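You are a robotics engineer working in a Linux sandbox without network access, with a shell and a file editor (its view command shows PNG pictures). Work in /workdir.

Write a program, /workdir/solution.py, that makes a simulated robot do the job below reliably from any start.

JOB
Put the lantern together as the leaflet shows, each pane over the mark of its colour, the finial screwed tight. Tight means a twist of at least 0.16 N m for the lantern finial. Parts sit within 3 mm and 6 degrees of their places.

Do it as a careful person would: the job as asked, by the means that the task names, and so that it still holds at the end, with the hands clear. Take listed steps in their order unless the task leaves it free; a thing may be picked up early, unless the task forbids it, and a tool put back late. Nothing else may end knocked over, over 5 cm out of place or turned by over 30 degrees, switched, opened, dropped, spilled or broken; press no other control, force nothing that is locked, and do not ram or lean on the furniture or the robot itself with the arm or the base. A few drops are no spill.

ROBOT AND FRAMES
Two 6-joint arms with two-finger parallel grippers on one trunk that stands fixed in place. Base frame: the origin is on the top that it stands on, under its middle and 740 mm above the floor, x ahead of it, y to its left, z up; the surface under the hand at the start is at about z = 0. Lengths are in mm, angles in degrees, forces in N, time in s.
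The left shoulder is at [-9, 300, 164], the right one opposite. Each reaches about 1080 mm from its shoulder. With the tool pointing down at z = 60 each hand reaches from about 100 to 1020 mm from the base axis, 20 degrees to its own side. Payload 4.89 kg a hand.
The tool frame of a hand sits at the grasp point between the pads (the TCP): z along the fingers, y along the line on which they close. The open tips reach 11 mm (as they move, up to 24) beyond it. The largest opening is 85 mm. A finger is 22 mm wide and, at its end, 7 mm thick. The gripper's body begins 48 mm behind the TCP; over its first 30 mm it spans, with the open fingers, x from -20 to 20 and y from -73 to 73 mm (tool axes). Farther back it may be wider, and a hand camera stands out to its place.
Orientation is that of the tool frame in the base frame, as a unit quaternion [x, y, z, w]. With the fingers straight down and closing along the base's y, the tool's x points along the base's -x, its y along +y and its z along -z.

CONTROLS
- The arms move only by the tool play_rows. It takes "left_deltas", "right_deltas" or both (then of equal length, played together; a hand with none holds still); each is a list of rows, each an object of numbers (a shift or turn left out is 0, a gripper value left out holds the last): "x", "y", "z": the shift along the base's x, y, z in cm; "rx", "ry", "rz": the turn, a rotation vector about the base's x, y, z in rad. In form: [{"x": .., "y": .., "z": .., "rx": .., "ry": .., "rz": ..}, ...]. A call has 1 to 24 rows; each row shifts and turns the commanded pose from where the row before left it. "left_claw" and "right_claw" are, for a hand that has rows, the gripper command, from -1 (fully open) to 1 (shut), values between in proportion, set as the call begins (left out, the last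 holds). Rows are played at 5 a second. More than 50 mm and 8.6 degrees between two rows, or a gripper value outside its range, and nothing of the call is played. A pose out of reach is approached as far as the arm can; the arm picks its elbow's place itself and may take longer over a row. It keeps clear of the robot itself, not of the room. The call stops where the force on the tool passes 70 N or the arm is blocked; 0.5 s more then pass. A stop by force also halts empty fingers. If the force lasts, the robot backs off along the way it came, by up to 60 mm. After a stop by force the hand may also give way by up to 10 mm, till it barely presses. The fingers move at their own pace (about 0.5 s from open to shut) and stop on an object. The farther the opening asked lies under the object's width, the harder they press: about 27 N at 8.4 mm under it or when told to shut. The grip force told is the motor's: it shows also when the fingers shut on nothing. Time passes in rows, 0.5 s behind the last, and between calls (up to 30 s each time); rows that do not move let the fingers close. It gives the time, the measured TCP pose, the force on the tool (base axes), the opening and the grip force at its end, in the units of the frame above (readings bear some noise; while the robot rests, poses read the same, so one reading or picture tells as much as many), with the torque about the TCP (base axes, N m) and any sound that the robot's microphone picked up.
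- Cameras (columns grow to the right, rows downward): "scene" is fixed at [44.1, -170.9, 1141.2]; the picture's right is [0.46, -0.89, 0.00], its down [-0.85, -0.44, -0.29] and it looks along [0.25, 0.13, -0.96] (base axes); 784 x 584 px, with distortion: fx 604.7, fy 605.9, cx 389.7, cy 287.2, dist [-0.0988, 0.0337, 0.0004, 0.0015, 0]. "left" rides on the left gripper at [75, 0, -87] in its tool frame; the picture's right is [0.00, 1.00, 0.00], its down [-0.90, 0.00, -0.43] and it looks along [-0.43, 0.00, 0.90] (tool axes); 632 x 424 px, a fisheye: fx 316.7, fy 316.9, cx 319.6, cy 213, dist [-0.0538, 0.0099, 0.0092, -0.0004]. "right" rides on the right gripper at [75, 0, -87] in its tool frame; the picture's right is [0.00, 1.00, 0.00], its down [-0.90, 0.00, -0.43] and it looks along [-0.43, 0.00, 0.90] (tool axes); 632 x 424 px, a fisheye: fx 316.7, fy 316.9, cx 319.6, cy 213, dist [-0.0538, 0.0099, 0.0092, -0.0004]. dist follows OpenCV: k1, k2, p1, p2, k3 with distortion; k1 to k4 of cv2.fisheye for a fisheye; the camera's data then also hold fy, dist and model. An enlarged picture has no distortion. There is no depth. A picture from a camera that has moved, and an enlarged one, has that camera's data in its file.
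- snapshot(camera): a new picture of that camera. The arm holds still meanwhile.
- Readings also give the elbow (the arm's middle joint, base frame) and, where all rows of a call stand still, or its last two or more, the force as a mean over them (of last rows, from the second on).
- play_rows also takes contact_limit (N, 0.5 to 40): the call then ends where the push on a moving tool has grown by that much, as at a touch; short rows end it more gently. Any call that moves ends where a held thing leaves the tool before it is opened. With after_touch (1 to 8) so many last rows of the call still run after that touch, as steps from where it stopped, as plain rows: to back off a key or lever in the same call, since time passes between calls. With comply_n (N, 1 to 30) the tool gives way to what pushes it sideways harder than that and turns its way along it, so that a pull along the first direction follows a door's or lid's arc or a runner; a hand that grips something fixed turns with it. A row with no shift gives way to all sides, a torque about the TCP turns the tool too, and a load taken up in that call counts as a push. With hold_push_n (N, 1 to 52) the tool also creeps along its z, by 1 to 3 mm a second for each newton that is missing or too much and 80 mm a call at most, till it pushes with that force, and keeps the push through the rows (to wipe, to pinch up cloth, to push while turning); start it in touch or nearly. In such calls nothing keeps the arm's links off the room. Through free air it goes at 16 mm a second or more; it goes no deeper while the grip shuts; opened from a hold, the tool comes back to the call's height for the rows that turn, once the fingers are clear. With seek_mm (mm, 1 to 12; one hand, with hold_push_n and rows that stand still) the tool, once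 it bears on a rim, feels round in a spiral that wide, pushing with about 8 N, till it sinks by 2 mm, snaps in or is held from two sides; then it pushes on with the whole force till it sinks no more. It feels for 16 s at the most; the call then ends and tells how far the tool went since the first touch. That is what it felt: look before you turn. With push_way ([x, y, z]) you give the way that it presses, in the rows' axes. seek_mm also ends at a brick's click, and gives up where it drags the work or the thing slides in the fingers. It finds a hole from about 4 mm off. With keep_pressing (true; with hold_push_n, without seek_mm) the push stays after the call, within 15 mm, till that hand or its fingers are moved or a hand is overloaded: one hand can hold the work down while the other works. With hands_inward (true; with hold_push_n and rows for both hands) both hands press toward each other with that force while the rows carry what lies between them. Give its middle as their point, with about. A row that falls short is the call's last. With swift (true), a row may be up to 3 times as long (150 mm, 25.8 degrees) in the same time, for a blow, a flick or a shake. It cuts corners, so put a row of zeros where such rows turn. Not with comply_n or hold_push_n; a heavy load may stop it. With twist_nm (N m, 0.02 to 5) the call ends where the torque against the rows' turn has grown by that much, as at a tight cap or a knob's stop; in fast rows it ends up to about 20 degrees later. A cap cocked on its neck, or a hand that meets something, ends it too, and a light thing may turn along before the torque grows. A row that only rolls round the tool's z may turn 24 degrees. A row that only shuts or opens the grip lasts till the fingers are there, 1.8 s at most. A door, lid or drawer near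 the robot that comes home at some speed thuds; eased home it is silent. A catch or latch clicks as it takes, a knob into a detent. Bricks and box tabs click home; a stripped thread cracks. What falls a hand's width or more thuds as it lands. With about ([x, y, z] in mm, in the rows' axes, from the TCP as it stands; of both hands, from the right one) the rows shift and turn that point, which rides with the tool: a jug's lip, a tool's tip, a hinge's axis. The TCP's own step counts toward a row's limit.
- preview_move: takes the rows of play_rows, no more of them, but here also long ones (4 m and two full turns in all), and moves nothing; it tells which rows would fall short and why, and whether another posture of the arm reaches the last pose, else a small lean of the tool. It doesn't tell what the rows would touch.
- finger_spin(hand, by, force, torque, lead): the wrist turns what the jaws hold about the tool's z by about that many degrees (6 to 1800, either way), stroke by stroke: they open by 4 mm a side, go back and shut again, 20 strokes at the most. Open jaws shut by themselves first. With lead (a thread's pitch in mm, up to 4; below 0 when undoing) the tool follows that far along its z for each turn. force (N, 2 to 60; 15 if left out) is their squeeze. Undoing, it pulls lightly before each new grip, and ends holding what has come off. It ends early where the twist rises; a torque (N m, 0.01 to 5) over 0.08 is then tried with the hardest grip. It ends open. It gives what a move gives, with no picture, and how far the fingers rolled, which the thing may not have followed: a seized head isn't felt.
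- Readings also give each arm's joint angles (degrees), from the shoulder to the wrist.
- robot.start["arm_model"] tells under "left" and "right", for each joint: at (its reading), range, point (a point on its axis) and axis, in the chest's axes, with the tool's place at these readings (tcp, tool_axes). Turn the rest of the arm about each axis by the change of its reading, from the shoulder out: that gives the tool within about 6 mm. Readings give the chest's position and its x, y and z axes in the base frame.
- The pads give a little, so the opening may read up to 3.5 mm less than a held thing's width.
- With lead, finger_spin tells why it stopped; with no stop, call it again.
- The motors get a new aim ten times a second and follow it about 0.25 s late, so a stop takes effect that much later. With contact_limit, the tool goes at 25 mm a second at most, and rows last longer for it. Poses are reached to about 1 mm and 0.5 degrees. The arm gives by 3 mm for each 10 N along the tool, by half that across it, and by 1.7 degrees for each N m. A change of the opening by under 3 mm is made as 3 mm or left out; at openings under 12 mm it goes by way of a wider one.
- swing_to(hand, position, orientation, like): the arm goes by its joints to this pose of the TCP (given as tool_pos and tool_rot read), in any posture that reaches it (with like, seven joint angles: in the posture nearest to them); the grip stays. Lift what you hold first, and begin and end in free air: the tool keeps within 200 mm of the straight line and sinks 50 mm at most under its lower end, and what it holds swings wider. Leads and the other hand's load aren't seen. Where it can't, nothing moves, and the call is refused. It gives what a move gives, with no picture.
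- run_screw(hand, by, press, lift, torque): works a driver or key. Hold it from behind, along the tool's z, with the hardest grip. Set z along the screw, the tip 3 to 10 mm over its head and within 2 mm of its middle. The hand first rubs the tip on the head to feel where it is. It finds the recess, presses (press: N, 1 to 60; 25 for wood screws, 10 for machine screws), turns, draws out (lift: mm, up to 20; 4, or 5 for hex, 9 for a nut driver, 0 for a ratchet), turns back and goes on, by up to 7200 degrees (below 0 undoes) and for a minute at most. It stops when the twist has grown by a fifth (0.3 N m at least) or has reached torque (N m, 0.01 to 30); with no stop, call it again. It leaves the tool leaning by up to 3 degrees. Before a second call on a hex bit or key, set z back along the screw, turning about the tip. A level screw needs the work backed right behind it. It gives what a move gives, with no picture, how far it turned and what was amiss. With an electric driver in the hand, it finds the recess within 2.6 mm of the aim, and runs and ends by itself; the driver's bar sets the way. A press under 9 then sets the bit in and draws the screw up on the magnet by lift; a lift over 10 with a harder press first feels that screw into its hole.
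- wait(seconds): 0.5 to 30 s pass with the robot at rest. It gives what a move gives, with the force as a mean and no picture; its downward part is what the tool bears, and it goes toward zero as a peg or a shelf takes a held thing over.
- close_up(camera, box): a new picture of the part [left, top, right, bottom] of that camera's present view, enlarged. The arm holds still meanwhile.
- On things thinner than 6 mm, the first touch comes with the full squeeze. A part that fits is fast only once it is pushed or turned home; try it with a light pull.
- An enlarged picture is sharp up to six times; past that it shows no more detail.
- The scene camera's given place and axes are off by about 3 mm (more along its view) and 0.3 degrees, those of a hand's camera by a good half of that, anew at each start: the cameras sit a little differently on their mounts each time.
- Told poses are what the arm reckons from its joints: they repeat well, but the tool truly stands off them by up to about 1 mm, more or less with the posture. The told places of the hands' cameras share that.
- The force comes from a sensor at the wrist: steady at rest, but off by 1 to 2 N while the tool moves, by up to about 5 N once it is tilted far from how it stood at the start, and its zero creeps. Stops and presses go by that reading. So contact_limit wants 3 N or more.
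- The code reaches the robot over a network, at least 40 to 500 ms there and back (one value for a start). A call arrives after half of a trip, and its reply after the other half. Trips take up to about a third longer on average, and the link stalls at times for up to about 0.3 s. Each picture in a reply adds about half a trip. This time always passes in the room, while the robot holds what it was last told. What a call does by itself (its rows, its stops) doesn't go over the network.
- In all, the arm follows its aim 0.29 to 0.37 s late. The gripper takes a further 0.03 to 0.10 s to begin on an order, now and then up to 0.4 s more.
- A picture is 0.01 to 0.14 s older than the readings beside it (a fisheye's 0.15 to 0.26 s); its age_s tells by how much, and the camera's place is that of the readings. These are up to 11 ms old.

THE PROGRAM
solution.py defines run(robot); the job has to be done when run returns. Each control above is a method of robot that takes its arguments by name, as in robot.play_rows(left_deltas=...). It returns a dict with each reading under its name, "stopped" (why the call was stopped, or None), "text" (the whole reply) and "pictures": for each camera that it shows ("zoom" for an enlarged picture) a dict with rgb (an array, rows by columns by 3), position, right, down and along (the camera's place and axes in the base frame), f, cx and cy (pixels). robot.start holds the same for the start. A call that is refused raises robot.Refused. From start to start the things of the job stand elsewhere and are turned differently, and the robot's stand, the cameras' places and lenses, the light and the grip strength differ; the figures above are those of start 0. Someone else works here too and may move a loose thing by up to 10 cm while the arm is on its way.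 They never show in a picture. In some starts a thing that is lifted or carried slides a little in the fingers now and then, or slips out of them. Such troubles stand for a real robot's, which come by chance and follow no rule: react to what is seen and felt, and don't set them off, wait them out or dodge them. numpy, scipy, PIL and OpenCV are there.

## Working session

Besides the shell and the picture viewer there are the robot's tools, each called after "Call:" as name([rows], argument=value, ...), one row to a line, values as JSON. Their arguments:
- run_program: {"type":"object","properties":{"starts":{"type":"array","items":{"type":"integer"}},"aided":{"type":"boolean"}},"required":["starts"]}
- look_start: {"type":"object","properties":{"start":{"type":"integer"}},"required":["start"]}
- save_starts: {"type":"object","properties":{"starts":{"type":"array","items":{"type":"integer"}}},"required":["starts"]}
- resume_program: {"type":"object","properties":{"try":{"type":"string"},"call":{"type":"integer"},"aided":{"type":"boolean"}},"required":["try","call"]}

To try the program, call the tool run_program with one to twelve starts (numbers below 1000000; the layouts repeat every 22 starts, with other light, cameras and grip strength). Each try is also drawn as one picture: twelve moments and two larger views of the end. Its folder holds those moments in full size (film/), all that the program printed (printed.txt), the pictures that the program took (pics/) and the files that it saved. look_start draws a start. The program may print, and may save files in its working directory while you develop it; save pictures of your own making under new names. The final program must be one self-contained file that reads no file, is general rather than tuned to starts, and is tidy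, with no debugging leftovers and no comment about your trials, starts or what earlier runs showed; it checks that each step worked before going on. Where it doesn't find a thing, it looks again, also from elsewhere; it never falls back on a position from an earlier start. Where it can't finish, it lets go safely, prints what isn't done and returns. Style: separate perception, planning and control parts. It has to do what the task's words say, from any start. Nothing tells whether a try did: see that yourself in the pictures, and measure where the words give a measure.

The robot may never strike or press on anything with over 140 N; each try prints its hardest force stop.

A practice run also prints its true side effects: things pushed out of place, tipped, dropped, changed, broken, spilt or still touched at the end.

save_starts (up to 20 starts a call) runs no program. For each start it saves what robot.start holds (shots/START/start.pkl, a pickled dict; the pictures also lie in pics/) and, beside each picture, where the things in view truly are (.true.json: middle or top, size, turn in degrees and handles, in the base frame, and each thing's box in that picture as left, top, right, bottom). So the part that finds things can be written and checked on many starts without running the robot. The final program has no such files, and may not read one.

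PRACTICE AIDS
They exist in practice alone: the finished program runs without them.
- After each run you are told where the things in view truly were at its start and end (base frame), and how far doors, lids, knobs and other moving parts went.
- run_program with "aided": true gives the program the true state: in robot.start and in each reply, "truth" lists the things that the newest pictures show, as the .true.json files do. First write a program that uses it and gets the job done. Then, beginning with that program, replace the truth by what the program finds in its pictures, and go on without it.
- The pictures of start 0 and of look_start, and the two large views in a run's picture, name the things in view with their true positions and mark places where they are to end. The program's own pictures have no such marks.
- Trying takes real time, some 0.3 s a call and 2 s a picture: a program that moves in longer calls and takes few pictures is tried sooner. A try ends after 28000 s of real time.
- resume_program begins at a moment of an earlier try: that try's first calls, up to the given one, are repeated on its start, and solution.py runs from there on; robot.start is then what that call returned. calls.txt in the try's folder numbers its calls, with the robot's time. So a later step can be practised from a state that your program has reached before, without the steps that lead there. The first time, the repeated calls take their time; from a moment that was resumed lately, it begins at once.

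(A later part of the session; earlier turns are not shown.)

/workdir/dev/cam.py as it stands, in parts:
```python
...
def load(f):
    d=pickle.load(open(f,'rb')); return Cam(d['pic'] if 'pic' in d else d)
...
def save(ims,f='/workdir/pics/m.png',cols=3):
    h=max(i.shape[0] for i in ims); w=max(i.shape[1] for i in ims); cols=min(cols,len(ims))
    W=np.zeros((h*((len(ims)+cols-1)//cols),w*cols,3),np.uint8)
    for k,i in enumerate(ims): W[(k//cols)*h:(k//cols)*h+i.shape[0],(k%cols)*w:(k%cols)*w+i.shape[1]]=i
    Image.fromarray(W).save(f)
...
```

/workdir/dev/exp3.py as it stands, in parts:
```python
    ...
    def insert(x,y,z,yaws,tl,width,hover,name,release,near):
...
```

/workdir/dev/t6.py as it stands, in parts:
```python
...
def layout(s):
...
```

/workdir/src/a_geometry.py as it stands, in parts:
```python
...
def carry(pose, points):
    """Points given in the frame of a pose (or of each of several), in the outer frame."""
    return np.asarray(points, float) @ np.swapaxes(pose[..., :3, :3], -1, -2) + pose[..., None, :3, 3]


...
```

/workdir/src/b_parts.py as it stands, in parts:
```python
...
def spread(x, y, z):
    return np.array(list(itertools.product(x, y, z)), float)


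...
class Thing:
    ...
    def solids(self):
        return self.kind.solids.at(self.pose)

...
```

```bash
cd /workdir && for f in dev/lib.py dev/t3.py dev/t4.py dev/t5.py dev/t6.py dev/exp_common.py dev/exp5.py dev/cam.py truth.py mont.py; do echo "=== $f"; cat $f; done
```

```text
=== dev/lib.py
import sys,glob,json,pickle,time
sys.path.insert(0,'/workdir/dev')
for f in sorted(glob.glob('/workdir/src/[a-z]_*.py')): exec(compile(open(f).read(),f,'exec'))
from PIL import Image
from cam import save,grid
def pic(f):
    if f.endswith('.pkl'):
        d=pickle.load(open(f,'rb')); return d['pic']
    p=json.load(open(f[:-4]+'.json')); p['rgb']=np.array(Image.open(f).convert('RGB')); return p
def draw(view,rgb,kind,pose,col=(0,255,0),screen=None,r=3,im=None):
    im=rgb.copy() if im is None else im
    t=Trace(view,kind,pose,screen or Solids(),320)
    off=view.edge_offsets(t.pixels,t.normals,4) if len(t.pixels) else []
    for (u,v),o in zip(t.pixels,off): cv2.circle(im,(int(round(u*4)),int(round(v*4))),r,col if abs(o)<2 else (255,0,255),-1,cv2.LINE_AA,2)
    return im
=== dev/t3.py
exec(open('/workdir/dev/lib.py').read())
G=np.array([118.,112,105])
def flat(x,y,a,z=0): return shift(x,y,z)@turn('z',a)
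def calib(files,P0,extra=False):
    ps=[pic(f) for f in files]; told=[Camera(p).pose for p in ps]; views=[View(p,None,G) for p in ps]
    n=np.zeros(13)
    def place(n):
        for v,t in zip(views,told): v.pose=t@twist(n[:6]); v.eye=v.pose[:3,3]
        return P0@twist([n[6],n[7],n[9],0,0,n[8]])
    def adj(t,n):
        r=np.round(np.degrees(np.arctan2(t.points[:,1],t.points[:,0]))/45)*np.pi/4; u=np.stack([np.cos(r),np.sin(r),0*r],-1); w=np.cross(UP,u)
        a=(t.points*u).sum(1); b=(t.points*w).sum(1)
        return t.points+u*(n[10]*(55-a)/18+n[11]*(a-37)/18)[:,None]+w*(n[12]*b/15)[:,None]
    for reach in (4,2.5,1.5,0.8,0.6):
        P=place(n); T=[Trace(v,FRAME,P,Solids(),400).snap(max(3,reach*v.scale(P[:3,3]))) for v in views]
        def misses(n):
            P=place(n); return np.concatenate([((t.view.project(carry(P,adj(t,n)))-t.pixels)*t.normals).sum(-1)/t.view.scale(P[:3,3]) for t in T])
        n=settle(misses,n,[2,2,2,.2,.2,.2,5,5,2]+([2,1,1,1] if extra else [0]*4),reach/3)
    m=misses(n); print(n.round(2),'rms',np.median(abs(m)).round(3),[round(float(np.median(abs(t.misses(place(n))))/t.view.scale(P[:3,3])),2) for t in T])
    return twist(n[:6])
if __name__=='__main__':
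    r='/workdir/runs/013_start0/'
    fs=[r+f+'.pkl' for f in 'cup_over cup_near cup_done candle_over candle_near candle_done pane0_over pane0_done pane1_over pane1_done'.split()]
    CR=calib(fs,flat(326,-89,148)); calib(fs,flat(326,-89,148),True); calib(fs[:3],flat(326,-89,148)); calib([fs[0],fs[6],fs[8]],flat(326,-89,148))
    fs=['/workdir/runs/004_start0/frame_%s.pkl'%f for f in 'top 60 35 posts'.split()]
    CL=calib(fs,flat(326,-89,148))
    pickle.dump((CL,CR),open('/workdir/dev/cal0.pkl','wb'))
=== dev/t4.py
exec(open('/workdir/dev/lib.py').read())
CL,CR=pickle.load(open('/workdir/dev/cal0.pkl','rb'))
G=np.array([118.,112,105])
def V(f,C):
    p=pic(f'/workdir/runs/{f}.pkl'); v=View(p,Camera(p).pose@C,G); v.rgb=p['rgb']; return v
def rays(v,uv):
    d=np.c_[(uv-v.centre)/v.focal,np.ones(len(uv))]@v.pose[:3,:3].T; return unit(d)
def tri(vs,uvs):
    A=np.zeros((3,3));b=np.zeros(3)
    for v,uv in zip(vs,uvs):
        d=rays(v,np.array([uv]))[0]; M=np.eye(3)-np.outer(d,d); A+=M; b+=M@v.eye
    P=np.linalg.solve(A,b); return P,[np.round(v.project(P)-uv,1) for v,uv in zip(vs,uvs)]
if __name__=='__main__':
    vs=[V('004_start0/dome_side',CR),V('004_start0/dome',CR),V('014_start0/dome_hover',CR)]
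    holes=[];sil=[]
    for v in vs:
        m=(v.hsv[...,1]>0.27)&(abs(v.hsv[...,0]-18)<14)|(v.hsv[...,2]>0.6)
        lab,n=ndimage.label(m); k=np.argmax(np.bincount(lab.ravel())[1:])+1; m=ndimage.binary_fill_holes(lab==k)
        c=max(cv2.findContours(m.astype(np.uint8),cv2.RETR_EXTERNAL,cv2.CHAIN_APPROX_NONE)[0],key=len)[:,0].astype(float)
        sil.append(c)
        h=ndimage.binary_erosion(m,iterations=10)&(v.hsv[...,2]<0.17); lab,n=ndimage.label(h); k=np.argmax(np.bincount(lab.ravel())[1:])+1
        holes.append(np.array(ndimage.center_of_mass(ndimage.binary_fill_holes(lab==k)))[::-1])
    P,e=tri(vs,holes); print('hole',P,e)
    zs=np.arange(0,35,1.0)
    for v,c in zip(vs,sil):
        d=rays(v,c); t=(zs[:,None]-v.eye[2])/d[:,2]; r=np.linalg.norm(v.eye[:2]+t[...,None]*d[:,:2]-P[:2],axis=-1); print(np.round(np.sort(r,1)[:,20],1))
    # roof dots
    vs=[V('005_start0/roof_top',CL),V('004_start0/roof',CL),V('005_start0/roof_side',CL),V('014_start0/roof_hover',CR)]
    RP=shift(186,239,0)@turn('z',-156); out=[]
    for k in range(8):
        p=carry(RP@turn('z',45*k),[[52,0,27]])[0]; use=[];uv=[]
        for v in vs[:3]:
            if ((v.eye-p)@carry(turn('z',-156+45*k),[[.58,0,.81]])[0])<0.6*np.linalg.norm(v.eye-p): continue
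            u=v.project(p).round().astype(int); R=int(14*v.scale(p))
            if (u<R).any() or (u>631-R).any(): continue
            w=v.hsv[u[1]-R:u[1]+R,u[0]-R:u[0]+R,2]; m=w<0.65*np.median(w); lab,n=ndimage.label(m); ar=np.bincount(lab.ravel()); ar[np.unique(np.r_[lab[0],lab[-1],lab[:,0],lab[:,-1],0])]=0
            j=ar.argmax(); c=np.array(ndimage.center_of_mass(lab==j))[::-1]+u-R; use.append(v); uv.append(c)
            if v is vs[0]: yy,xx=np.nonzero(lab==j); ev=2*np.sqrt(np.linalg.eigvalsh(np.cov(xx,yy)))/v.scale(p)
        if len(use)>1:
            Q,e=tri(use,uv); q=carry(inverse(RP@turn('z',45*k)),[Q])[0]; print(k,q.round(1),e,ev.round(2))
=== dev/t5.py
exec(open('/workdir/dev/t4.py').read().split("if __name__")[0])
import dataclasses
def shapefit(vs,kind,build,x0,posef,steps=(2.0,0.8,0.4),scr=None):
    x=np.array(x0,float)
    for reach in steps:
        # correspondences: edge pixels near the model, then minimise distance of those pixels to the model's pieces
        k=dataclasses.replace(kind,edges=build(x)); P=posef(x)
        T=[Trace(v,k,P,Solids(),500).snap(max(3,reach*v.scale(P[:3,3]))) for v in vs]
        from scipy.spatial import cKDTree
        def res(x):
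            E=build(x).at(posef(x)); out=[]
            for t in T:
                e=E.facing(t.view.eye); uv=t.view.project(e.points); n=unit(t.view.project(e.points+e.vectors*.1)-uv)@np.array([[0,1.],[-1,0]])
                j=cKDTree(uv).query(t.pixels)[1]; s=np.sign((n[j]*t.normals).sum(1))
                out.append(s*((uv[j]-t.pixels)*n[j]).sum(1)/t.view.scale(P[:3,3]))
            return np.r_[np.concatenate(out),(x-x0)*0.03]
        x=optimize.least_squares(res,x,loss='cauchy',f_scale=reach/4,diff_step=None,max_nfev=12).x
    k=dataclasses.replace(kind,edges=build(x)); print(kind.name,x.round(2).tolist())
    return [draw(v,v.rgb,k,posef(x),r=4) for v in vs]
ims=[]
vs=[V('004_start0/dome_side',CR),V('004_start0/dome',CR),V('014_start0/dome_hover',CR)]
Z=[0,3,6,9,12,15,18,22,26,30,34]
def dome(x):
    e=Edges.lathe(list(zip(x[2:13],Z))+[(x[13],34)]); e.sharp&=np.hypot(*e.points[:,:2].T)<5.5; return e
ims+=shapefit(vs,DOME,dome,[472,-248,13,18,22,24,25,24.8,23.5,20.5,17,13,8,4.6],lambda x:shift(x[0],x[1],0),(2,1.5,1,.6))
vs=[V('005_start0/roof_top',CL),V('004_start0/roof',CL),V('005_start0/roof_side',CL)]
ims+=shapefit(vs,ROOF,lambda x:Edges.lathe([(x[3],x[4]),(x[5],x[6])],8)+Edges.lathe([(x[7],52),(x[7],x[8])])+Edges.lathe([(4,77),(4,x[9])]),[186,239,-156,73,12,20,50,20,75,118],lambda x:shift(x[0],x[1],0)@turn('z',x[2]))[:2]
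vs=[V('004_start0/finial',CR),V('004_start0/finial_top',CR),V('004_start0/finial_a',CR)]
ims+=shapefit(vs,FINIAL,lambda x:Edges.lathe([(x[3],0),(x[4],x[5]),(x[4],x[6]),(x[7],x[8]),(x[9],x[10]),(x[11],x[12])]),[391,-431,-137,12,13,1,16,6,21.5,8,28.5,.3,39.5],lambda x:shift(x[0],x[1],13)@turn('z',x[2])@turn('y',90)@shift(z=-19.75))[:2]
vs=[V('004_start0/cup',CR),V('013_start0/cup_hover',CR)]
ims+=shapefit(vs,CUP,lambda x:Edges.lathe([(x[2],0),(x[2],x[3]),(x[4],x[3])]),[373,-283,18,30,14.8],lambda x:shift(x[0],x[1],0),(1,.6,.4))[1:]
save([cv2.resize(i,None,fx=.75,fy=.75,interpolation=cv2.INTER_AREA) for i in ims],cols=4)
=== dev/t6.py
exec(open('/workdir/dev/lib.py').read())
LAY=json.load(open('/workdir/dev/layouts.json'))
KN={'frame':FRAME,'roof':ROOF,'holder':RACK,'leaflet':LEAFLET,'cup':CUP,'candle':CANDLE,'dome':DOME,'finial':FINIAL,'pane':PANES['red']}
def layout(s):
    L=[list(t) for t in LAY[str(s%22)]]
    if s%22==1 and not any(t[0]=='dome' for t in L): L.append(['dome',[38,-544,17],0])
    out=[]
    for n,c,y in L:
        if n=='holder' or any(t.kind is KN[n] and np.hypot(*(t.middle()[:2]-c[:2]))<20 for t in out): continue
        P=shift(c[0],c[1],12 if n=='pane' else 0)@turn('z',y)
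        if n=='finial': P=P@FINIAL.resting(90)
        out.append(Thing(KN[n],P))
    panes=[t for t in out if t.kind is KN['pane']]; fr=[t for t in out if t.kind is FRAME][0]
    for sg in (-1,1):
        g=sorted([p for p in panes if (p.pose[1,3]-fr.pose[1,3])*sg>0],key=lambda p:p.pose[1,3])
        assert len(g)==4,(s,len(g))
        out.append(Thing(RACK,shift(*np.mean([p.pose[:2,3] for p in g],0),0)@turn('z',heading(g[0].pose))))
        for p,c in zip(g[::int(sg)],('red','blue','green','yellow') if sg>0 else ('yellow','red','blue','green')): p.kind=PANES[c]
    return out
def table_grey(p):
    c=Camera(p); cells=spread(np.arange(100,500,10),np.arange(-450,450,10),[0]); uv=c.project(cells); uv=uv[c.shows(uv)].astype(int)
    px=p['rgb'][uv[:,1],uv[:,0]].astype(float); s=np.ptp(px,axis=1)/(px.max(1)+1); return np.median(px[s<np.percentile(s,60)],0)
if __name__=='__main__':
  for s in range(1,11):
    st=pickle.load(open(f'/workdir/shots/{s}/start.pkl','rb')); R=Room(st); T=layout(s)
    for side in SIDES:
        f=sorted(glob.glob(f'/workdir/runs/020_start{s}/pics/*_{side}.png'))[1]; p=pic(f)
        balls=[]
        for sd in SIDES:
            q=R.posture(sd,st[sd+'_joint angles'][0],400,450); q[3]-=25; q[5]=q[0]; c,r=R.arms[sd].balls(q,hand_balls(85)); balls.append(np.c_[c,r])
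        g=table_grey(p); v=View(p,None,g,np.vstack(balls)); line=f'{s} {side[0]} {g.astype(int)} '
        order=[LEAFLET,FRAME,ROOF,RACK,DOME,CANDLE,FINIAL,CUP]
        for k in order:
            scr=together([R.trunk]+[t.solids() for t in T if t.kind in order[:order.index(k)] or ('pane' in t.kind.name and order.index(k)>3)])
            pts,val=hints(v,k,scr); hit=[]
            for t in T:
                if t.kind is k:
                    c=carry(t.pose,np.vstack(list(k.paint.values()))).mean(0)
                    if not v.open_to(c[None],scr)[0]: hit.append('hid'); continue
                    d=np.linalg.norm(v.project(pts)-v.project(c),axis=1)/v.scale(c) if len(pts) else np.array([999])
                    hit.append(f'#{d.argmin()}:{d.min():.0f}/{val[d.argmin()]:.2f}' if d.min()<k.size[0]*.5+5 else 'MISS')
            line+=f"{k.name[:3]}[{len(pts)}]{','.join(hit)} "
        print(line)
=== dev/exp_common.py

import pickle
from PIL import Image
class Exp:
    def __init__(s,robot,start=None):
        s.r=robot; s.H=Hands(robot); s.R=Room(start or robot.start); s.n=0
    def go(s,side,goal,reach=None,opening=None):
        q=s.R.arms[side].joints(goal) if goal.ndim==2 else goal
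        w=s.R.route(side,s.H.joints(side),q,reach or Reach(),s.H.joints(other(side)))
        if w is None: raise Stuck(f'no route {side} {q.round()} {s.R.clearance(side,q[None],reach or Reach())}')
        st=s.H.follow(side,s.R.arms[side].poses(w),opening)
        if st: raise Stuck(st)
        if goal.ndim==2: s.H.move(side,goal)
    def tell(s,side,what):
        H=s.H; print(what,H.pose(side)[:3,3].round(1),'F',H.force(side),'T',H.torque(side),'w',H.opening(side),H.reading[side+'_grip_force'],(H.reading['stopped'] or '')[:60],H.reading.get('sound') or '')
    def zoom(s,side,point,size,name):
        P=s.H.pose(side); c=carry(P,[[75,0,-87.]])[0]
        q=(np.array(point)-c)@P[:3,:3]@np.array([[0,1,0],[-.903,0,-.43],[-.43,0,.903]]).T
        r=np.hypot(q[0],q[1])+1e-9; th=np.arctan2(r,q[2]); m=th*(1-0.0538*th*th)/r*316.7
        u,v=319.6+q[0]*m,213+q[1]*m; h=max(316.7*size/2/np.linalg.norm(q),20)
        box=[int(max(u-h,0)),int(max(v-h,0)),int(min(u+h,631)),int(min(v+h,423))]
        o=s.r.close_up(camera=side,box=box); p=o['pictures']['zoom']
        pickle.dump({'pic':p,'tool':P,'truth':o.get('truth'),'opening':s.H.opening(side)},open(name+'.pkl','wb')); Image.fromarray(p['rgb']).save(name+'.png')
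        return o.get('truth')
def down(x,y,z,yaw): return shift(x,y,z)@turn('z',yaw)@FINGERS_DOWN
def load_layout(E,k):
    for n,c,y in LAY[k]:
        E.R.things.append(Thing(n,shift(c[0],c[1],0)@turn('z',y)))
=== dev/exp5.py

def run(robot):
    E=Exp(robot); H,R=E.H,E.R
    for side in SIDES:
        q=R.posture(side,H.joints(side)[0],400,450); q[3]-=25; q[5]=q[0]; E.go(side,q)
    tr=[]
    for s in SIDES:
        for t in robot.snapshot(camera=s)['truth']:
            if not any(o['centre']==t['centre'] for o in tr): tr.append(t)
    for t in tr:
        n=t['name'].split()[-1]
        if n in ('frame','roof','pane','cup','dome','finial','candle','holder','leaflet'): R.things.append(Thing(n,shift(*t['centre'][:2],0)@turn('z',t['yaw'])))
    def tool(x,y,z,a,width): return shift(x,y,z)@turn('z',a)@FINGERS_DOWN@shift(z=-finger_reach(width))
    opts=[]
    for t in R.things:
        if t.name not in('pane','cup','dome','candle'): continue
        z,w,o={'pane':(83,4,22),'cup':(14,36,60),'dome':(4,48,72),'candle':(44,26,50)}[t.name]
        for side in SIDES:
            for a in (heading(t.pose),heading(t.pose)+180):
                g=tool(*t.pose[:2,3],z,a,w); q=R.arms[side].joints(np.array([g,shift(z=70)@g,shift(z=140)@g,shift(60,0,140)@g]))
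                c=min(R.clearance(side,q,Reach(o,touches=[x for x in R.things if x.name==t.name or x.name=='holder'])).min(),R.from_other(side,q,Reach(o),H.joints(other(side))).min())
                if c>2 and np.ptp(q[:,5])<60: opts.append((abs(q[0,5]),t,side,g,w,o))
    opts.sort(key=lambda o:o[0]); log=[]
    chosen=[o for o in opts if o[1].name=='pane'][:1]+[o for o in opts if o[1].name!='pane'][:1]
    for _,t,side,g,w,o in chosen:
        home=H.joints(side)
        try: E.go(side,shift(z=140)@g,Reach(o),o)
        except Stuck: continue
        E.zoom(side,t.pose[:3,3]+[0,0,40],200,'z')
        def state():
            P=H.pose(side)
            c=min([x for x in H.reading['truth'] if t.name in x['name'] and 'holder' not in x['name']],key=lambda x:np.linalg.norm(np.array(x['centre'])-P[:3,3]))
            return np.r_[carry(inverse(P),[c['centre']])[0],c['tilt']]
        ok=True
        for k in range(7):
            H.move(side,g,contact_limit=None) if False else H.move(side,g)
            H.grip(side,0,3); ref=state()
            for j,d in enumerate(((0,0,140),(60,0,140),(0,0,140),(0,0,30))):
                H.move(side,shift(*d)@g); now=state()
                if abs(now-ref).max()>1.8 or H.reading['stopped']:
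                    log.append(f"{t.name}#{k}.{j} d={(now-ref).round(1)} w={H.opening(side)} {(H.reading['stopped'] or '')[:110]} {H.reading.get('sound','')}"); ref=now; ok=False
                    E.zoom(side,H.pose(side)[:3,3]-[0,0,40],200,f'slip{len(log)}')
                    if H.opening(side)<2 or H.reading['stopped']: break
            if not ok: break
            H.move(side,shift(z=-2)@g,contact_limit=5); H.grip(side,o,2)
        if not ok: break
        H.move(side,shift(z=140)@g); E.go(side,home,Reach(o))
    print([c[1].name for c in chosen],'\n'.join(log))
=== dev/cam.py
import numpy as np, cv2, pickle, json
from PIL import Image
class Cam:
    def __init__(s,p):
        s.rgb=p.get('rgb'); s.pos=np.array(p['position'],float)
        R=np.array([p['right'],p['down'],p['along']],float).T
        u,_,v=np.linalg.svd(R); s.R=u@v
        s.f=p['f']; s.fy=p.get('fy',p['f']); s.cx=p['cx']; s.cy=p['cy']; s.model=p.get('model'); s.dist=p.get('dist')
    def proj(s,P):
        q=(np.asarray(P,float)-s.pos)@s.R
        if s.model=='fisheye':
            r=np.hypot(q[...,0],q[...,1])+1e-9; th=np.arctan2(r,q[...,2]); t2=th*th; k=s.dist
            m=th*(1+t2*(k[0]+t2*(k[1]+t2*(k[2]+t2*k[3]))))/r
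            x,y=q[...,0]*m,q[...,1]*m
        else:
            x,y=q[...,0]/q[...,2],q[...,1]/q[...,2]
            if s.model=='radial':
                k1,k2,p1,p2,k3=s.dist; r2=x*x+y*y; m=1+r2*(k1+r2*(k2+r2*k3))
                x,y=x*m+2*p1*x*y+p2*(r2+2*x*x),y*m+p1*(r2+2*y*y)+2*p2*x*y
        return np.stack([s.f*x+s.cx,s.fy*y+s.cy],-1)
    def ray(s,uv):
        uv=np.asarray(uv,float); x=(uv[...,0]-s.cx)/s.f; y=(uv[...,1]-s.cy)/s.fy
        if s.model=='fisheye':
            td=np.hypot(x,y)+1e-9; th=td.copy(); k=s.dist
            for _ in range(8):
                t2=th*th; th=td/(1+t2*(k[0]+t2*(k[1]+t2*(k[2]+t2*k[3]))))
            d=np.stack([x/td*np.sin(th),y/td*np.sin(th),np.cos(th)],-1)
        elif s.model=='radial':
            n=cv2.undistortPoints(uv.reshape(-1,1,2),np.array([[s.f,0,s.cx],[0,s.fy,s.cy],[0,0,1]]),np.array(s.dist)).reshape(uv.shape)
            d=np.concatenate([n,np.ones_like(n[...,:1])],-1)
        else: d=np.stack([x,y,np.ones_like(x)],-1)
        d=d@s.R.T
        return d/np.linalg.norm(d,axis=-1,keepdims=True)
    def hit(s,uv,z):
        d=s.ray(uv); return s.pos+d*((z-s.pos[2])/d[...,2])[...,None]
    def rect(s,o,ex,ey,w,h,res):
        a=np.arange(-w/2,w/2,res); b=np.arange(-h/2,h/2,res)
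        P=np.array(o,float)+a[None,:,None]*np.array(ex,float)+b[:,None,None]*np.array(ey,float)
        m=s.proj(P).astype(np.float32)
        return cv2.remap(s.rgb,m[...,0],m[...,1],cv2.INTER_CUBIC)
def load(f):
    d=pickle.load(open(f,'rb')); return Cam(d['pic'] if 'pic' in d else d)
def loadpng(f):
    p=json.load(open(f[:-4]+'.json')); p['rgb']=np.array(Image.open(f).convert('RGB')); return Cam(p)
def grid(im,res,step=5,gain=1.0):
    im=np.clip(im.astype(float)*gain,0,255).astype(np.uint8).copy(); h,w=im.shape[:2]; ov=im.copy()
    for n,ax in ((w,0),(h,1)):
        for k in range(-int(n*res/2/step),int(n*res/2/step)+1):
            c=int(round(n/2+k*step/res)); col=(0,255,255) if k%2==0 else (255,255,255)
            if ax==0: cv2.line(ov,(c,0),(c,h),col,1); cv2.putText(im,str(k*step),(c+2,12),0,0.4,(255,255,0)); cv2.putText(ov,str(k*step),(c+2,12),0,0.4,(255,255,0))
            else: cv2.line(ov,(0,c),(w,c),col,1); cv2.putText(im,str(k*step),(2,c-2),0,0.4,(255,255,0)); cv2.putText(ov,str(k*step),(2,c-2),0,0.4,(255,255,0))
    return cv2.addWeighted(im,0.75,ov,0.25,0)
def save(ims,f='/workdir/pics/m.png',cols=3):
    h=max(i.shape[0] for i in ims); w=max(i.shape[1] for i in ims); cols=min(cols,len(ims))
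    W=np.zeros((h*((len(ims)+cols-1)//cols),w*cols,3),np.uint8)
    for k,i in enumerate(ims): W[(k//cols)*h:(k//cols)*h+i.shape[0],(k%cols)*w:(k%cols)*w+i.shape[1]]=i
    Image.fromarray(W).save(f)
def tri(cams,uvs):
    A=np.zeros((3,3));b=np.zeros(3)
    for c,uv in zip(cams,uvs):
        d=c.ray(np.array(uv,float)); M=np.eye(3)-np.outer(d,d); A+=M; b+=M@c.pos
    P=np.linalg.solve(A,b)
    return P,[np.round(c.proj(P)-uv,1) for c,uv in zip(cams,uvs)]
=== truth.py
import json,glob,pickle
def things(s):
    out=[]
    for c in ('scene','left','right'):
        for t in json.load(open(f'shots/{s}/pics/000_{c}.true.json'))['things']:
            if not any(o['name']==t['name'] and o['centre']==t['centre'] for o in out): out.append(t)
    return out
if __name__=='__main__':
    for s in range(24):
        d=pickle.load(open(f'shots/{s}/start.pkl','rb'))
        print('==',s,d['left_tool_pos'],d['right_tool_pos'],d['chest position'], d['arm_model']['left']['point'][0],d['arm_model']['right']['point'][0])
        print('  ','; '.join(f"{t['name'].replace('lantern ','')} {[int(v) for v in t['centre']]} y{int(t['yaw'])}"+(f" t{t['tilt']}" if t['tilt'] else '') for t in sorted(things(s),key=lambda t:t['name']) if t['name']!='lantern pane'))
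=== mont.py
import sys
from PIL import Image
def mont(files,out,cols=3,rot=0,scale=1.0):
    ims=[Image.open(f).convert('RGB') for f in files]
    if rot: ims=[i.rotate(rot,expand=True) for i in ims]
    if scale!=1: ims=[i.resize((int(i.width*scale),int(i.height*scale)),Image.LANCZOS) for i in ims]
    w=max(i.width for i in ims);h=max(i.height for i in ims)
    W=Image.new('RGB',(w*min(cols,len(ims)),h*((len(ims)+cols-1)//cols)))
    for k,i in enumerate(ims): W.paste(i,((k%cols)*w,(k//cols)*h))
    W.save(out)
if __name__=='__main__':
    mont(sys.argv[5:],sys.argv[1],int(sys.argv[2]),int(sys.argv[3]),float(sys.argv[4]))
```

```bash
cd /workdir && python3 - <<'E'
import json
L=json.load(open('dev/layouts.json'))
print(type(L), list(L)[:3] if isinstance(L,dict) else len(L))
import sys
sys.path.insert(0,'dev')
src=open('dev/t6.py').read()
E
ls runs; ls runs/020_start1 runs/020_start1/pics | head -50; cat runs/020_start1/calls.txt | head -20
```

```text
<class 'dict'> ['0', '1', '2']
003_start0
004_start0
005_start0
006_start0
007_start3
008_start45
008_start51
008_start60
009_start45
009_start49
010_start0
010_start12
010_start2
010_start7
011_start0
012_start0
013_start0
014_start0
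015_start0
016_start0
017_start0
018_start0
019_start0
020_start1
020_start10
020_start2
020_start3
020_start4
020_start5
020_start6
020_start7
020_start8
020_start9
runs/020_start1:
calls.txt
film
film.png
pics
printed.txt
slip1.pkl
slip1.png
solution.py
z.pkl
z.png

runs/020_start1/pics:
000_left.json
000_left.png
000_right.json
000_right.png
000_scene.json
000_scene.png
003_left.json
003_left.png
004_right.json
004_right.png
008_zoom.json
008_zoom.png
057_zoom.json
057_zoom.png
1 2.3 s play_rows
2 4.8 s play_rows
3 4.9 s snapshot
4 5.2 s snapshot
5 7.3 s play_rows
6 8.4 s play_rows
7 8.7 s close_up
8 10.6 s play_rows
9 12.2 s play_rows
10 13.8 s play_rows
11 15.0 s play_rows
12 16.2 s play_rows
13 17.6 s play_rows
14 20.0 s play_rows
15 21.8 s play_rows
16 22.8 s play_rows
17 24.4 s play_rows
18 26.0 s play_rows
19 27.2 s play_rows
20 28.4 s play_rows
```

```bash
cd /workdir && python3 mont.py pics/m.png 3 0 0.8 runs/020_start{1,2,5}/pics/003_left.png runs/020_start{1,2,5}/pics/004_right.png shots/{1,2,5}/pics/000_scene.png && cat > dev/plan_view.py <<'E'
exec(open('/workdir/dev/t6.py').read().split("if __name__")[0])
def top_view(things,name='',S=0.3,extra=None):
    W,H=int(1500*S),int(950*S); im=np.full((H,W,3),235,np.uint8)
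    def px(p): return (int((750-p[1])*S),int((800-p[0])*S))
    for b in ((60,420),(60,-420)): cv2.circle(im,px(b),int(76*S),(90,90,90),-1); cv2.circle(im,px(b),int(230*S),(180,180,180),1)
    cv2.circle(im,px((0,0)),int(50*S),(90,90,90),-1)
    col={'frame':(0,0,0),'roof':(200,160,0),'rack':(150,110,60),'leaflet':(255,255,255),'cup':(0,160,160),'candle':(200,0,200),'dome':(220,90,0),'finial':(255,0,0)}
    for t in things:
        if 'pane' in t.kind.name: continue
        s=t.solids()
        for P,h,r in zip(s.poses,s.halves,s.rounds):
            if r and abs(P[2,2])>.9: cv2.circle(im,px(P[:2,3]),max(2,int(h[0]*S)),col[t.kind.name],-1)
            else:
                c=carry(P,spread(*[(-a,a) for a in h])); cv2.fillConvexPoly(im,cv2.convexHull(np.array([px(p) for p in c])),col[t.kind.name])
    cv2.putText(im,str(name),(5,20),0,.7,(0,0,0),2); im[-1]=0; im[:,-1]=0
    return im
if __name__=='__main__':
    save([top_view(layout(s),s) for s in range(22)],'/workdir/pics/lay.png',4)
E
python3 dev/plan_view.py
```

```text
(no output)
```

View /workdir/pics/m.png

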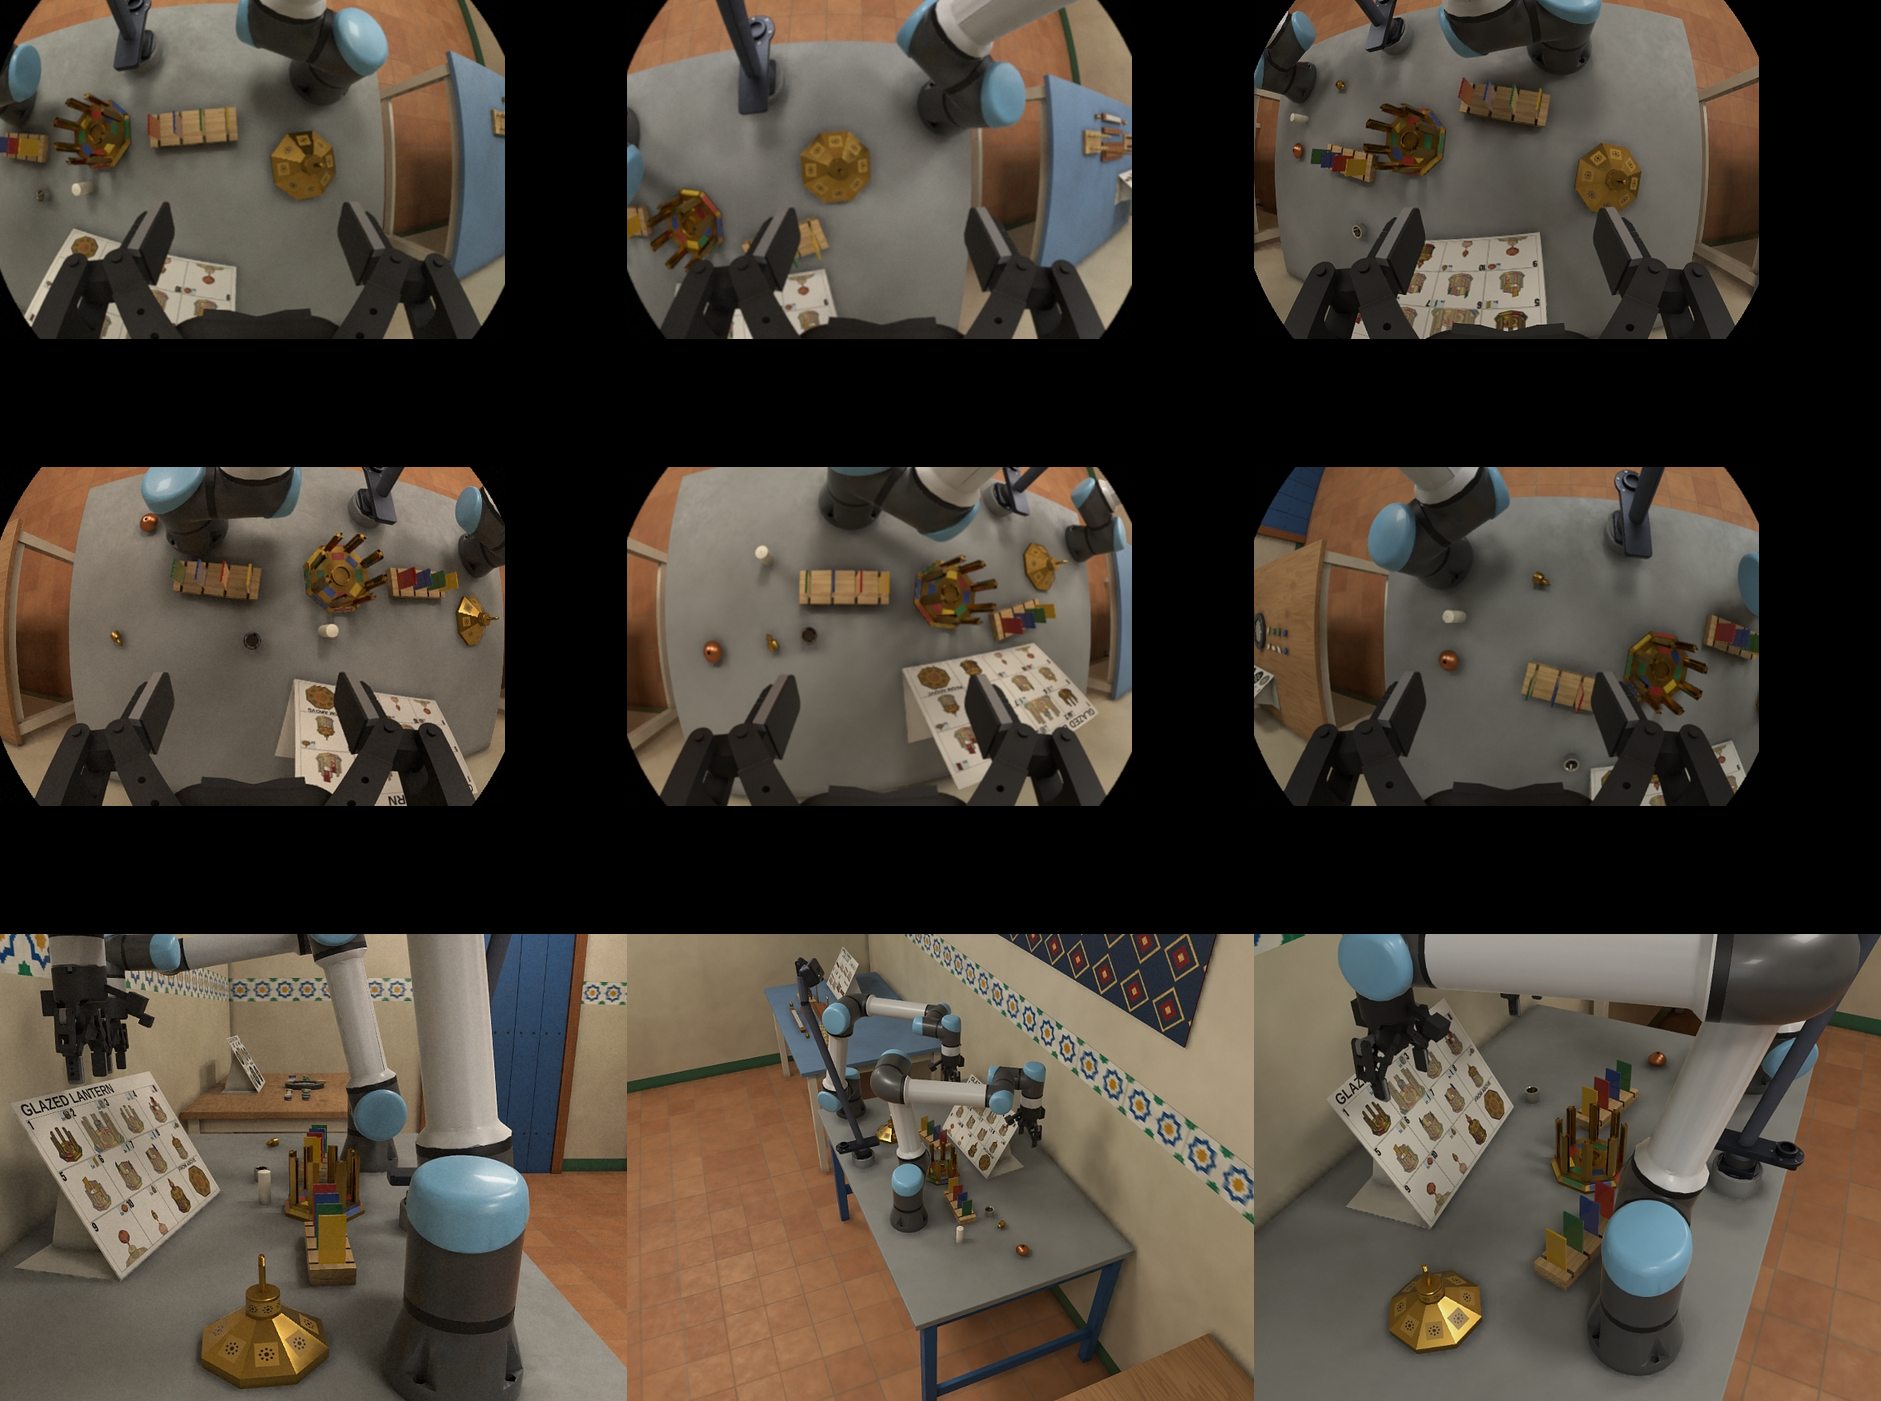

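View /workdir/pics/lay.png

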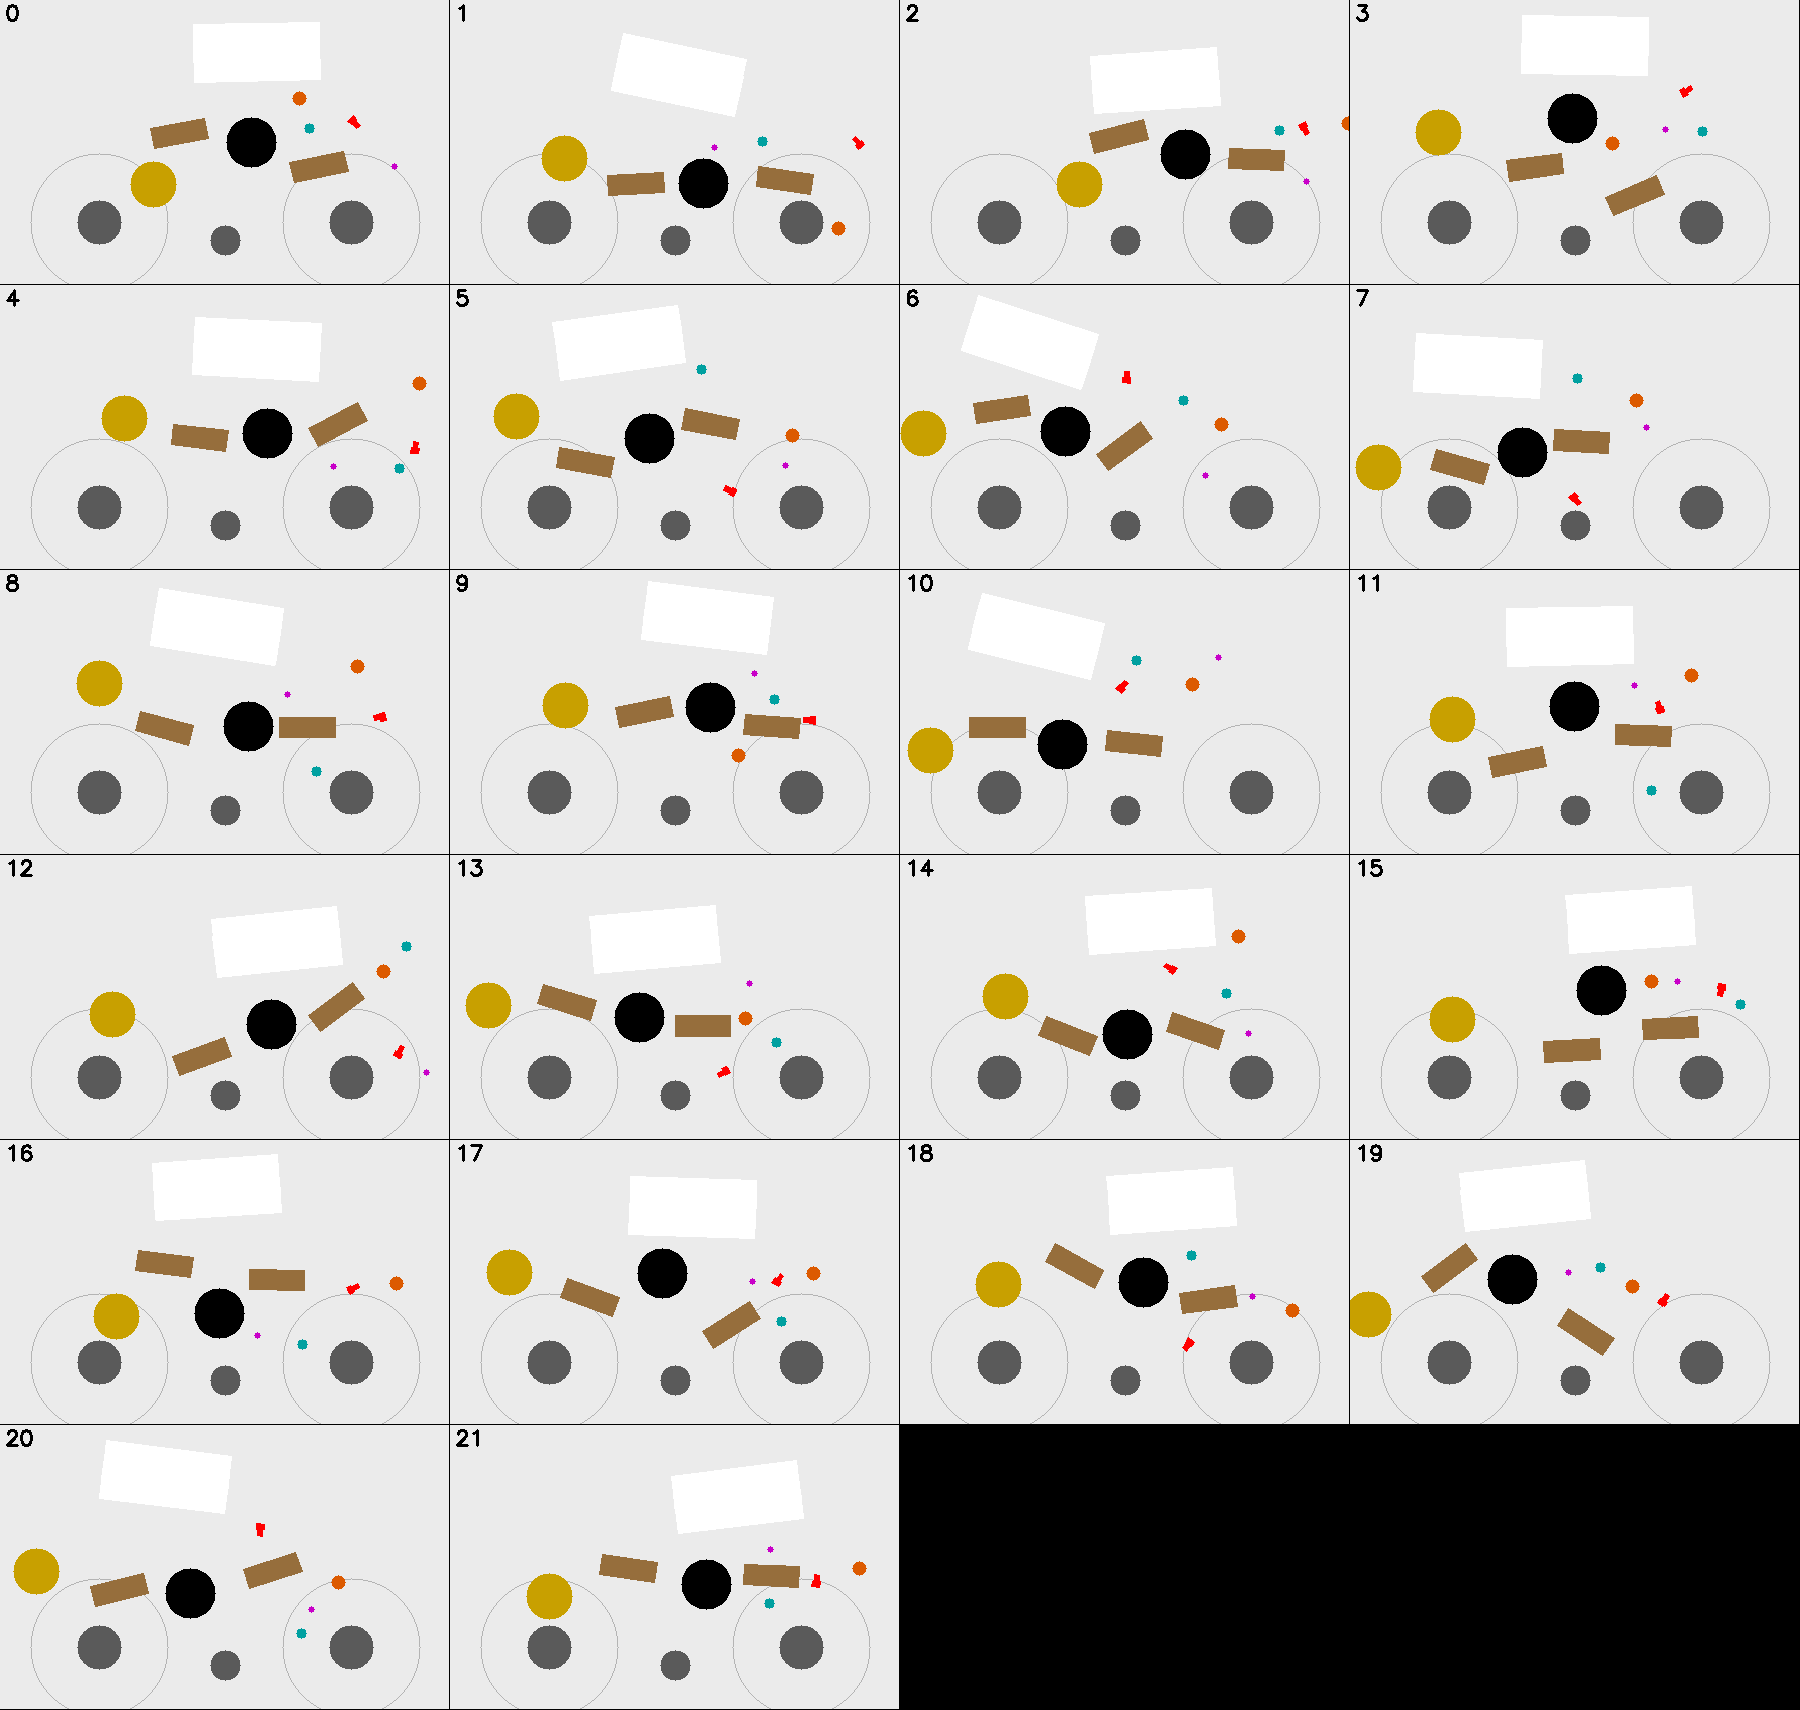

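```bash
cd /workdir && cat runs/020_start1/pics/008_zoom.json; echo; cat runs/020_start1/pics/003_left.json; echo; cat dev/exp3.py | head -70; python3 - <<'E'
import pickle,numpy as np
for s in range(0,22):
    d=pickle.load(open(f'/workdir/shots/{s}/start.pkl','rb'))
    print(s,np.round(d['left_tool_pos']).astype(int),np.round(d['right_tool_pos']).astype(int),round(d['left_joint angles'][0]),round(d['right_joint angles'][0]))
print(d.keys(), d['pictures']['left'].keys())
E
```

```text
{"position": [108.7, 199.2, 334.4], "right": [-0.0498, 0.9988, -0.0023], "down": [0.9014, 0.0459, 0.4305], "along": [0.43, 0.0194, -0.9026], "f": 811.1, "cx": 316.2, "cy": 510.0, "age_s": 0.259}
{"position": [262.5, 193.8, 539.7], "right": [0.0264, 0.9919, 0.1246], "down": [0.9992, -0.0297, 0.0241], "along": [0.0276, 0.1238, -0.9919], "f": 316.7, "cx": 319.6, "cy": 213.0, "fy": 316.9, "dist": [-0.0538, 0.0099, 0.0092, -0.0004], "model": "fisheye", "age_s": 0.237}

def run(robot):
    st=pickle.loads(START); robot_start=robot.start
    E=Exp(robot,st); E.H.reading=robot.wait(seconds=0.5); H,R=E.H,E.R; load_layout(E,0)
    T={}
    for t in R.things: T.setdefault(t.name,[]).append(t)
    fr=T['frame'][0]; FX,FY,FA=326,-89,148
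    S=['right']
    def tool(x,y,z,a,tilt,width): return shift(x,y,z)@turn('z',a)@turn('y',tilt)@FINGERS_DOWN@shift(z=10-finger_reach(width))
    def best(x,y,z,lift,yaws,tilts,width,reach):
        sc=[]; side=S[0]
        for a in yaws:
          for t in tilts:
            q=R.arms[side].joints(np.array([tool(x,y,z+dz,a,t,width) for dz in (0,lift/2,lift)]))
            c=R.clearance(side,q,reach).min()
            if np.isfinite(c): sc.append((min(c,3)-abs(q[0,5])/100-abs(t)/30,a,t))
        print('best',max(sc)); return max(sc)[1:]
    def pick(t,z,width,opening,yaws,name,tilts=(0,)):
        x,y=t.pose[:2,3]; side=S[0]
        a,tl=best(x,y,z,100,yaws,tilts,width,Reach(opening,touches=(t,)))
        g=tool(x,y,z,a,tl,width)
        E.go(side,shift(z=100)@g,Reach(opening),opening)
        E.zoom(side,(x,y,z-10),130,name+'_hover')
        H.move(side,g,contact_limit=10); E.tell(side,'down')
        H.grip(side,0,4); E.tell(side,'gripped')
        H.move(side,shift(z=170)@g); E.tell(side,'lifted')
        E.zoom(side,(x,y,150+z),190,name+'_held')
        R.things.remove(t)
        return tl
    def insert(x,y,z,yaws,tl,width,hover,name,release,near):
        side=S[0]
        a,_=best(x,y,z,hover,yaws,[tl],width,Reach(width+6,touches=(fr,)))
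        g=tool(x,y,z,a,tl,width)
        E.go(side,shift(z=hover+25)@g,Reach(width))
        H.move(side,shift(z=hover)@g)
        E.zoom(side,(x,y,z+hover-50),130,name+'_over')
        H.move(side,shift(z=near)@g,step=15); E.tell(side,'near')
        E.zoom(side,(x,y,z+near-50),110,name+'_near')
        H.move(side,shift(z=-15)@g,contact_limit=8); E.tell(side,f'in (want {g[2,3]:.1f})')
        H.grip(side,release); E.tell(side,'open')
        H.move(side,shift(z=110)@g,step=20); E.tell(side,'up')
        print([(t['name'][8:],t['centre'],t['tilt'],t['yaw']) for t in E.zoom(side,(x,y,z-30),170,name+'_done') if np.hypot(t['centre'][0]-FX,t['centre'][1]-FY)<80])

    for n in ('cup','candle'): R.things.remove(T[n][0])
    for p in sorted([p for p in T['pane'] if p.pose[1,3]<0],key=lambda p:-p.pose[1,3])[:2]: R.things.remove(p)

    def truth(name): 
        return [(t['centre'],t['tilt'],t['yaw']) for t in H.reading['truth'] if name in t['name']]
    for n in ('roof','dome'): R.things.remove(T[n][0])
    roof=Thing('roof',shift(FX,FY,107)); R.things.append(roof)
    side='right'; fin=T['finial'][0]
    lying=shift(391,-431,13)@turn('z',-137)@turn('y',90)@shift(z=-19.75)   # part z along the tip, part x down
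    G0=shift(9,0,9)@turn('y',-90)@FINGERS_DOWN@turn('z',180)@shift(z=-finger_reach(26))
    g=lying@G0
    E.go(side,shift(z=70)@g,Reach(50),50); H.move(side,g,contact_limit=8); H.grip(side,0,4); E.tell(side,'gripped'); H.move(side,shift(z=70)@g)
    R.things.remove(fin)
    lying=shift(440,-380,13)@turn('z',-70)@turn('y',90)@shift(z=-19.75); g=lying@G0
    E.go(side,shift(z=70)@g,Reach(26)); H.move(side,shift(z=-3)@g,contact_limit=5); E.tell(side,'laid'); H.grip(side,44); H.move(side,shift(z=70)@g)
    tr=E.zoom(side,(440,-380,13),100,'fin_laid'); tr=[t for t in tr if 'finial' in t['name']][0]; print(tr)
    lying=shift(*tr['centre'])@turn('z',-70)@turn('y',90)@shift(z=-19.75)
    fin.pose=shift(440,-380,0); R.things.append(fin)
    best_=[]
    for th in (35,45,55):
      for flip in (0,180):
        s_,t_=0.8+11*np.cos(np.radians(th)),12.2-11*np.sin(np.radians(th))
        G=shift(t_,0,s_)@turn('y',th-90)@FINGERS_DOWN@turn('z',flip)@shift(z=-finger_reach(26))
        g=lying@G
        c=R.clearance(side,R.arms[side].joints(np.array([g,g@shift(z=-60),shift(z=60)@g])),Reach(50,touches=(fin,))).min()
        for a in range(-180,180,30):
            p=shift(420,-330,0)@turn('z',a)@G
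0 [560 -22 333] [ 499 -465  256] 30 -24
1 [546 128 301] [ 654 -282  272] 17 0
2 [381 -74 349] [ 491 -524  345] 44 -31
3 [524 203 269] [ 670 -300  269] 10 -1
4 [559  44 347] [ 609 -497  263] 25 -22
5 [471 378 331] [475  -4 298] -13 32
6 [423 478 290] [389  12 353] -30 38
7 [260 288 265] [388  22 335] -1 39
8 [537 161 262] [ 669 -312  267] 14 -2
9 [538 160 339] [ 548 -427  344] 14 -17
10 [251 296 278] [476   5 278] -3 33
11 [487 279 267] [ 653 -282  272] 1 0
12 [466 -93 296] [ 440 -577  306] 40 -42
13 [451 606 289] [387  38 343] -44 41
14 [636 276 288] [ 501 -253  277] 1 4
15 [554  93 266] [ 609 -420  348] 20 -14
16 [509 381 312] [558 -60 279] -12 23
17 [613 440 325] [ 551 -104  303] -16 20
18 [537 163 351] [ 489 -274  353] 14 2
19 [492 594 318] [386  45 335] -39 41
20 [396 556 290] [474  22 308] -44 34
21 [640  96 255] [ 514 -391  318] 18 -14
dict_keys(['stopped', 'text', 't', 'left_tool_pos', 'left_tool_rot', 'left_force', 'left_ft_torque', 'left_width', 'left_grip_force', 'left_joint angles', 'left_elbow', 'right_tool_pos', 'right_tool_rot', 'right_force', 'right_ft_torque', 'right_width', 'right_grip_force', 'right_joint angles', 'right_elbow', 'chest position', 'chest axes', 'pictures', 'arm_model']) dict_keys(['position', 'right', 'down', 'along', 'f', 'cx', 'cy', 'fy', 'dist', 'model', 'age_s', 'rgb'])
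```

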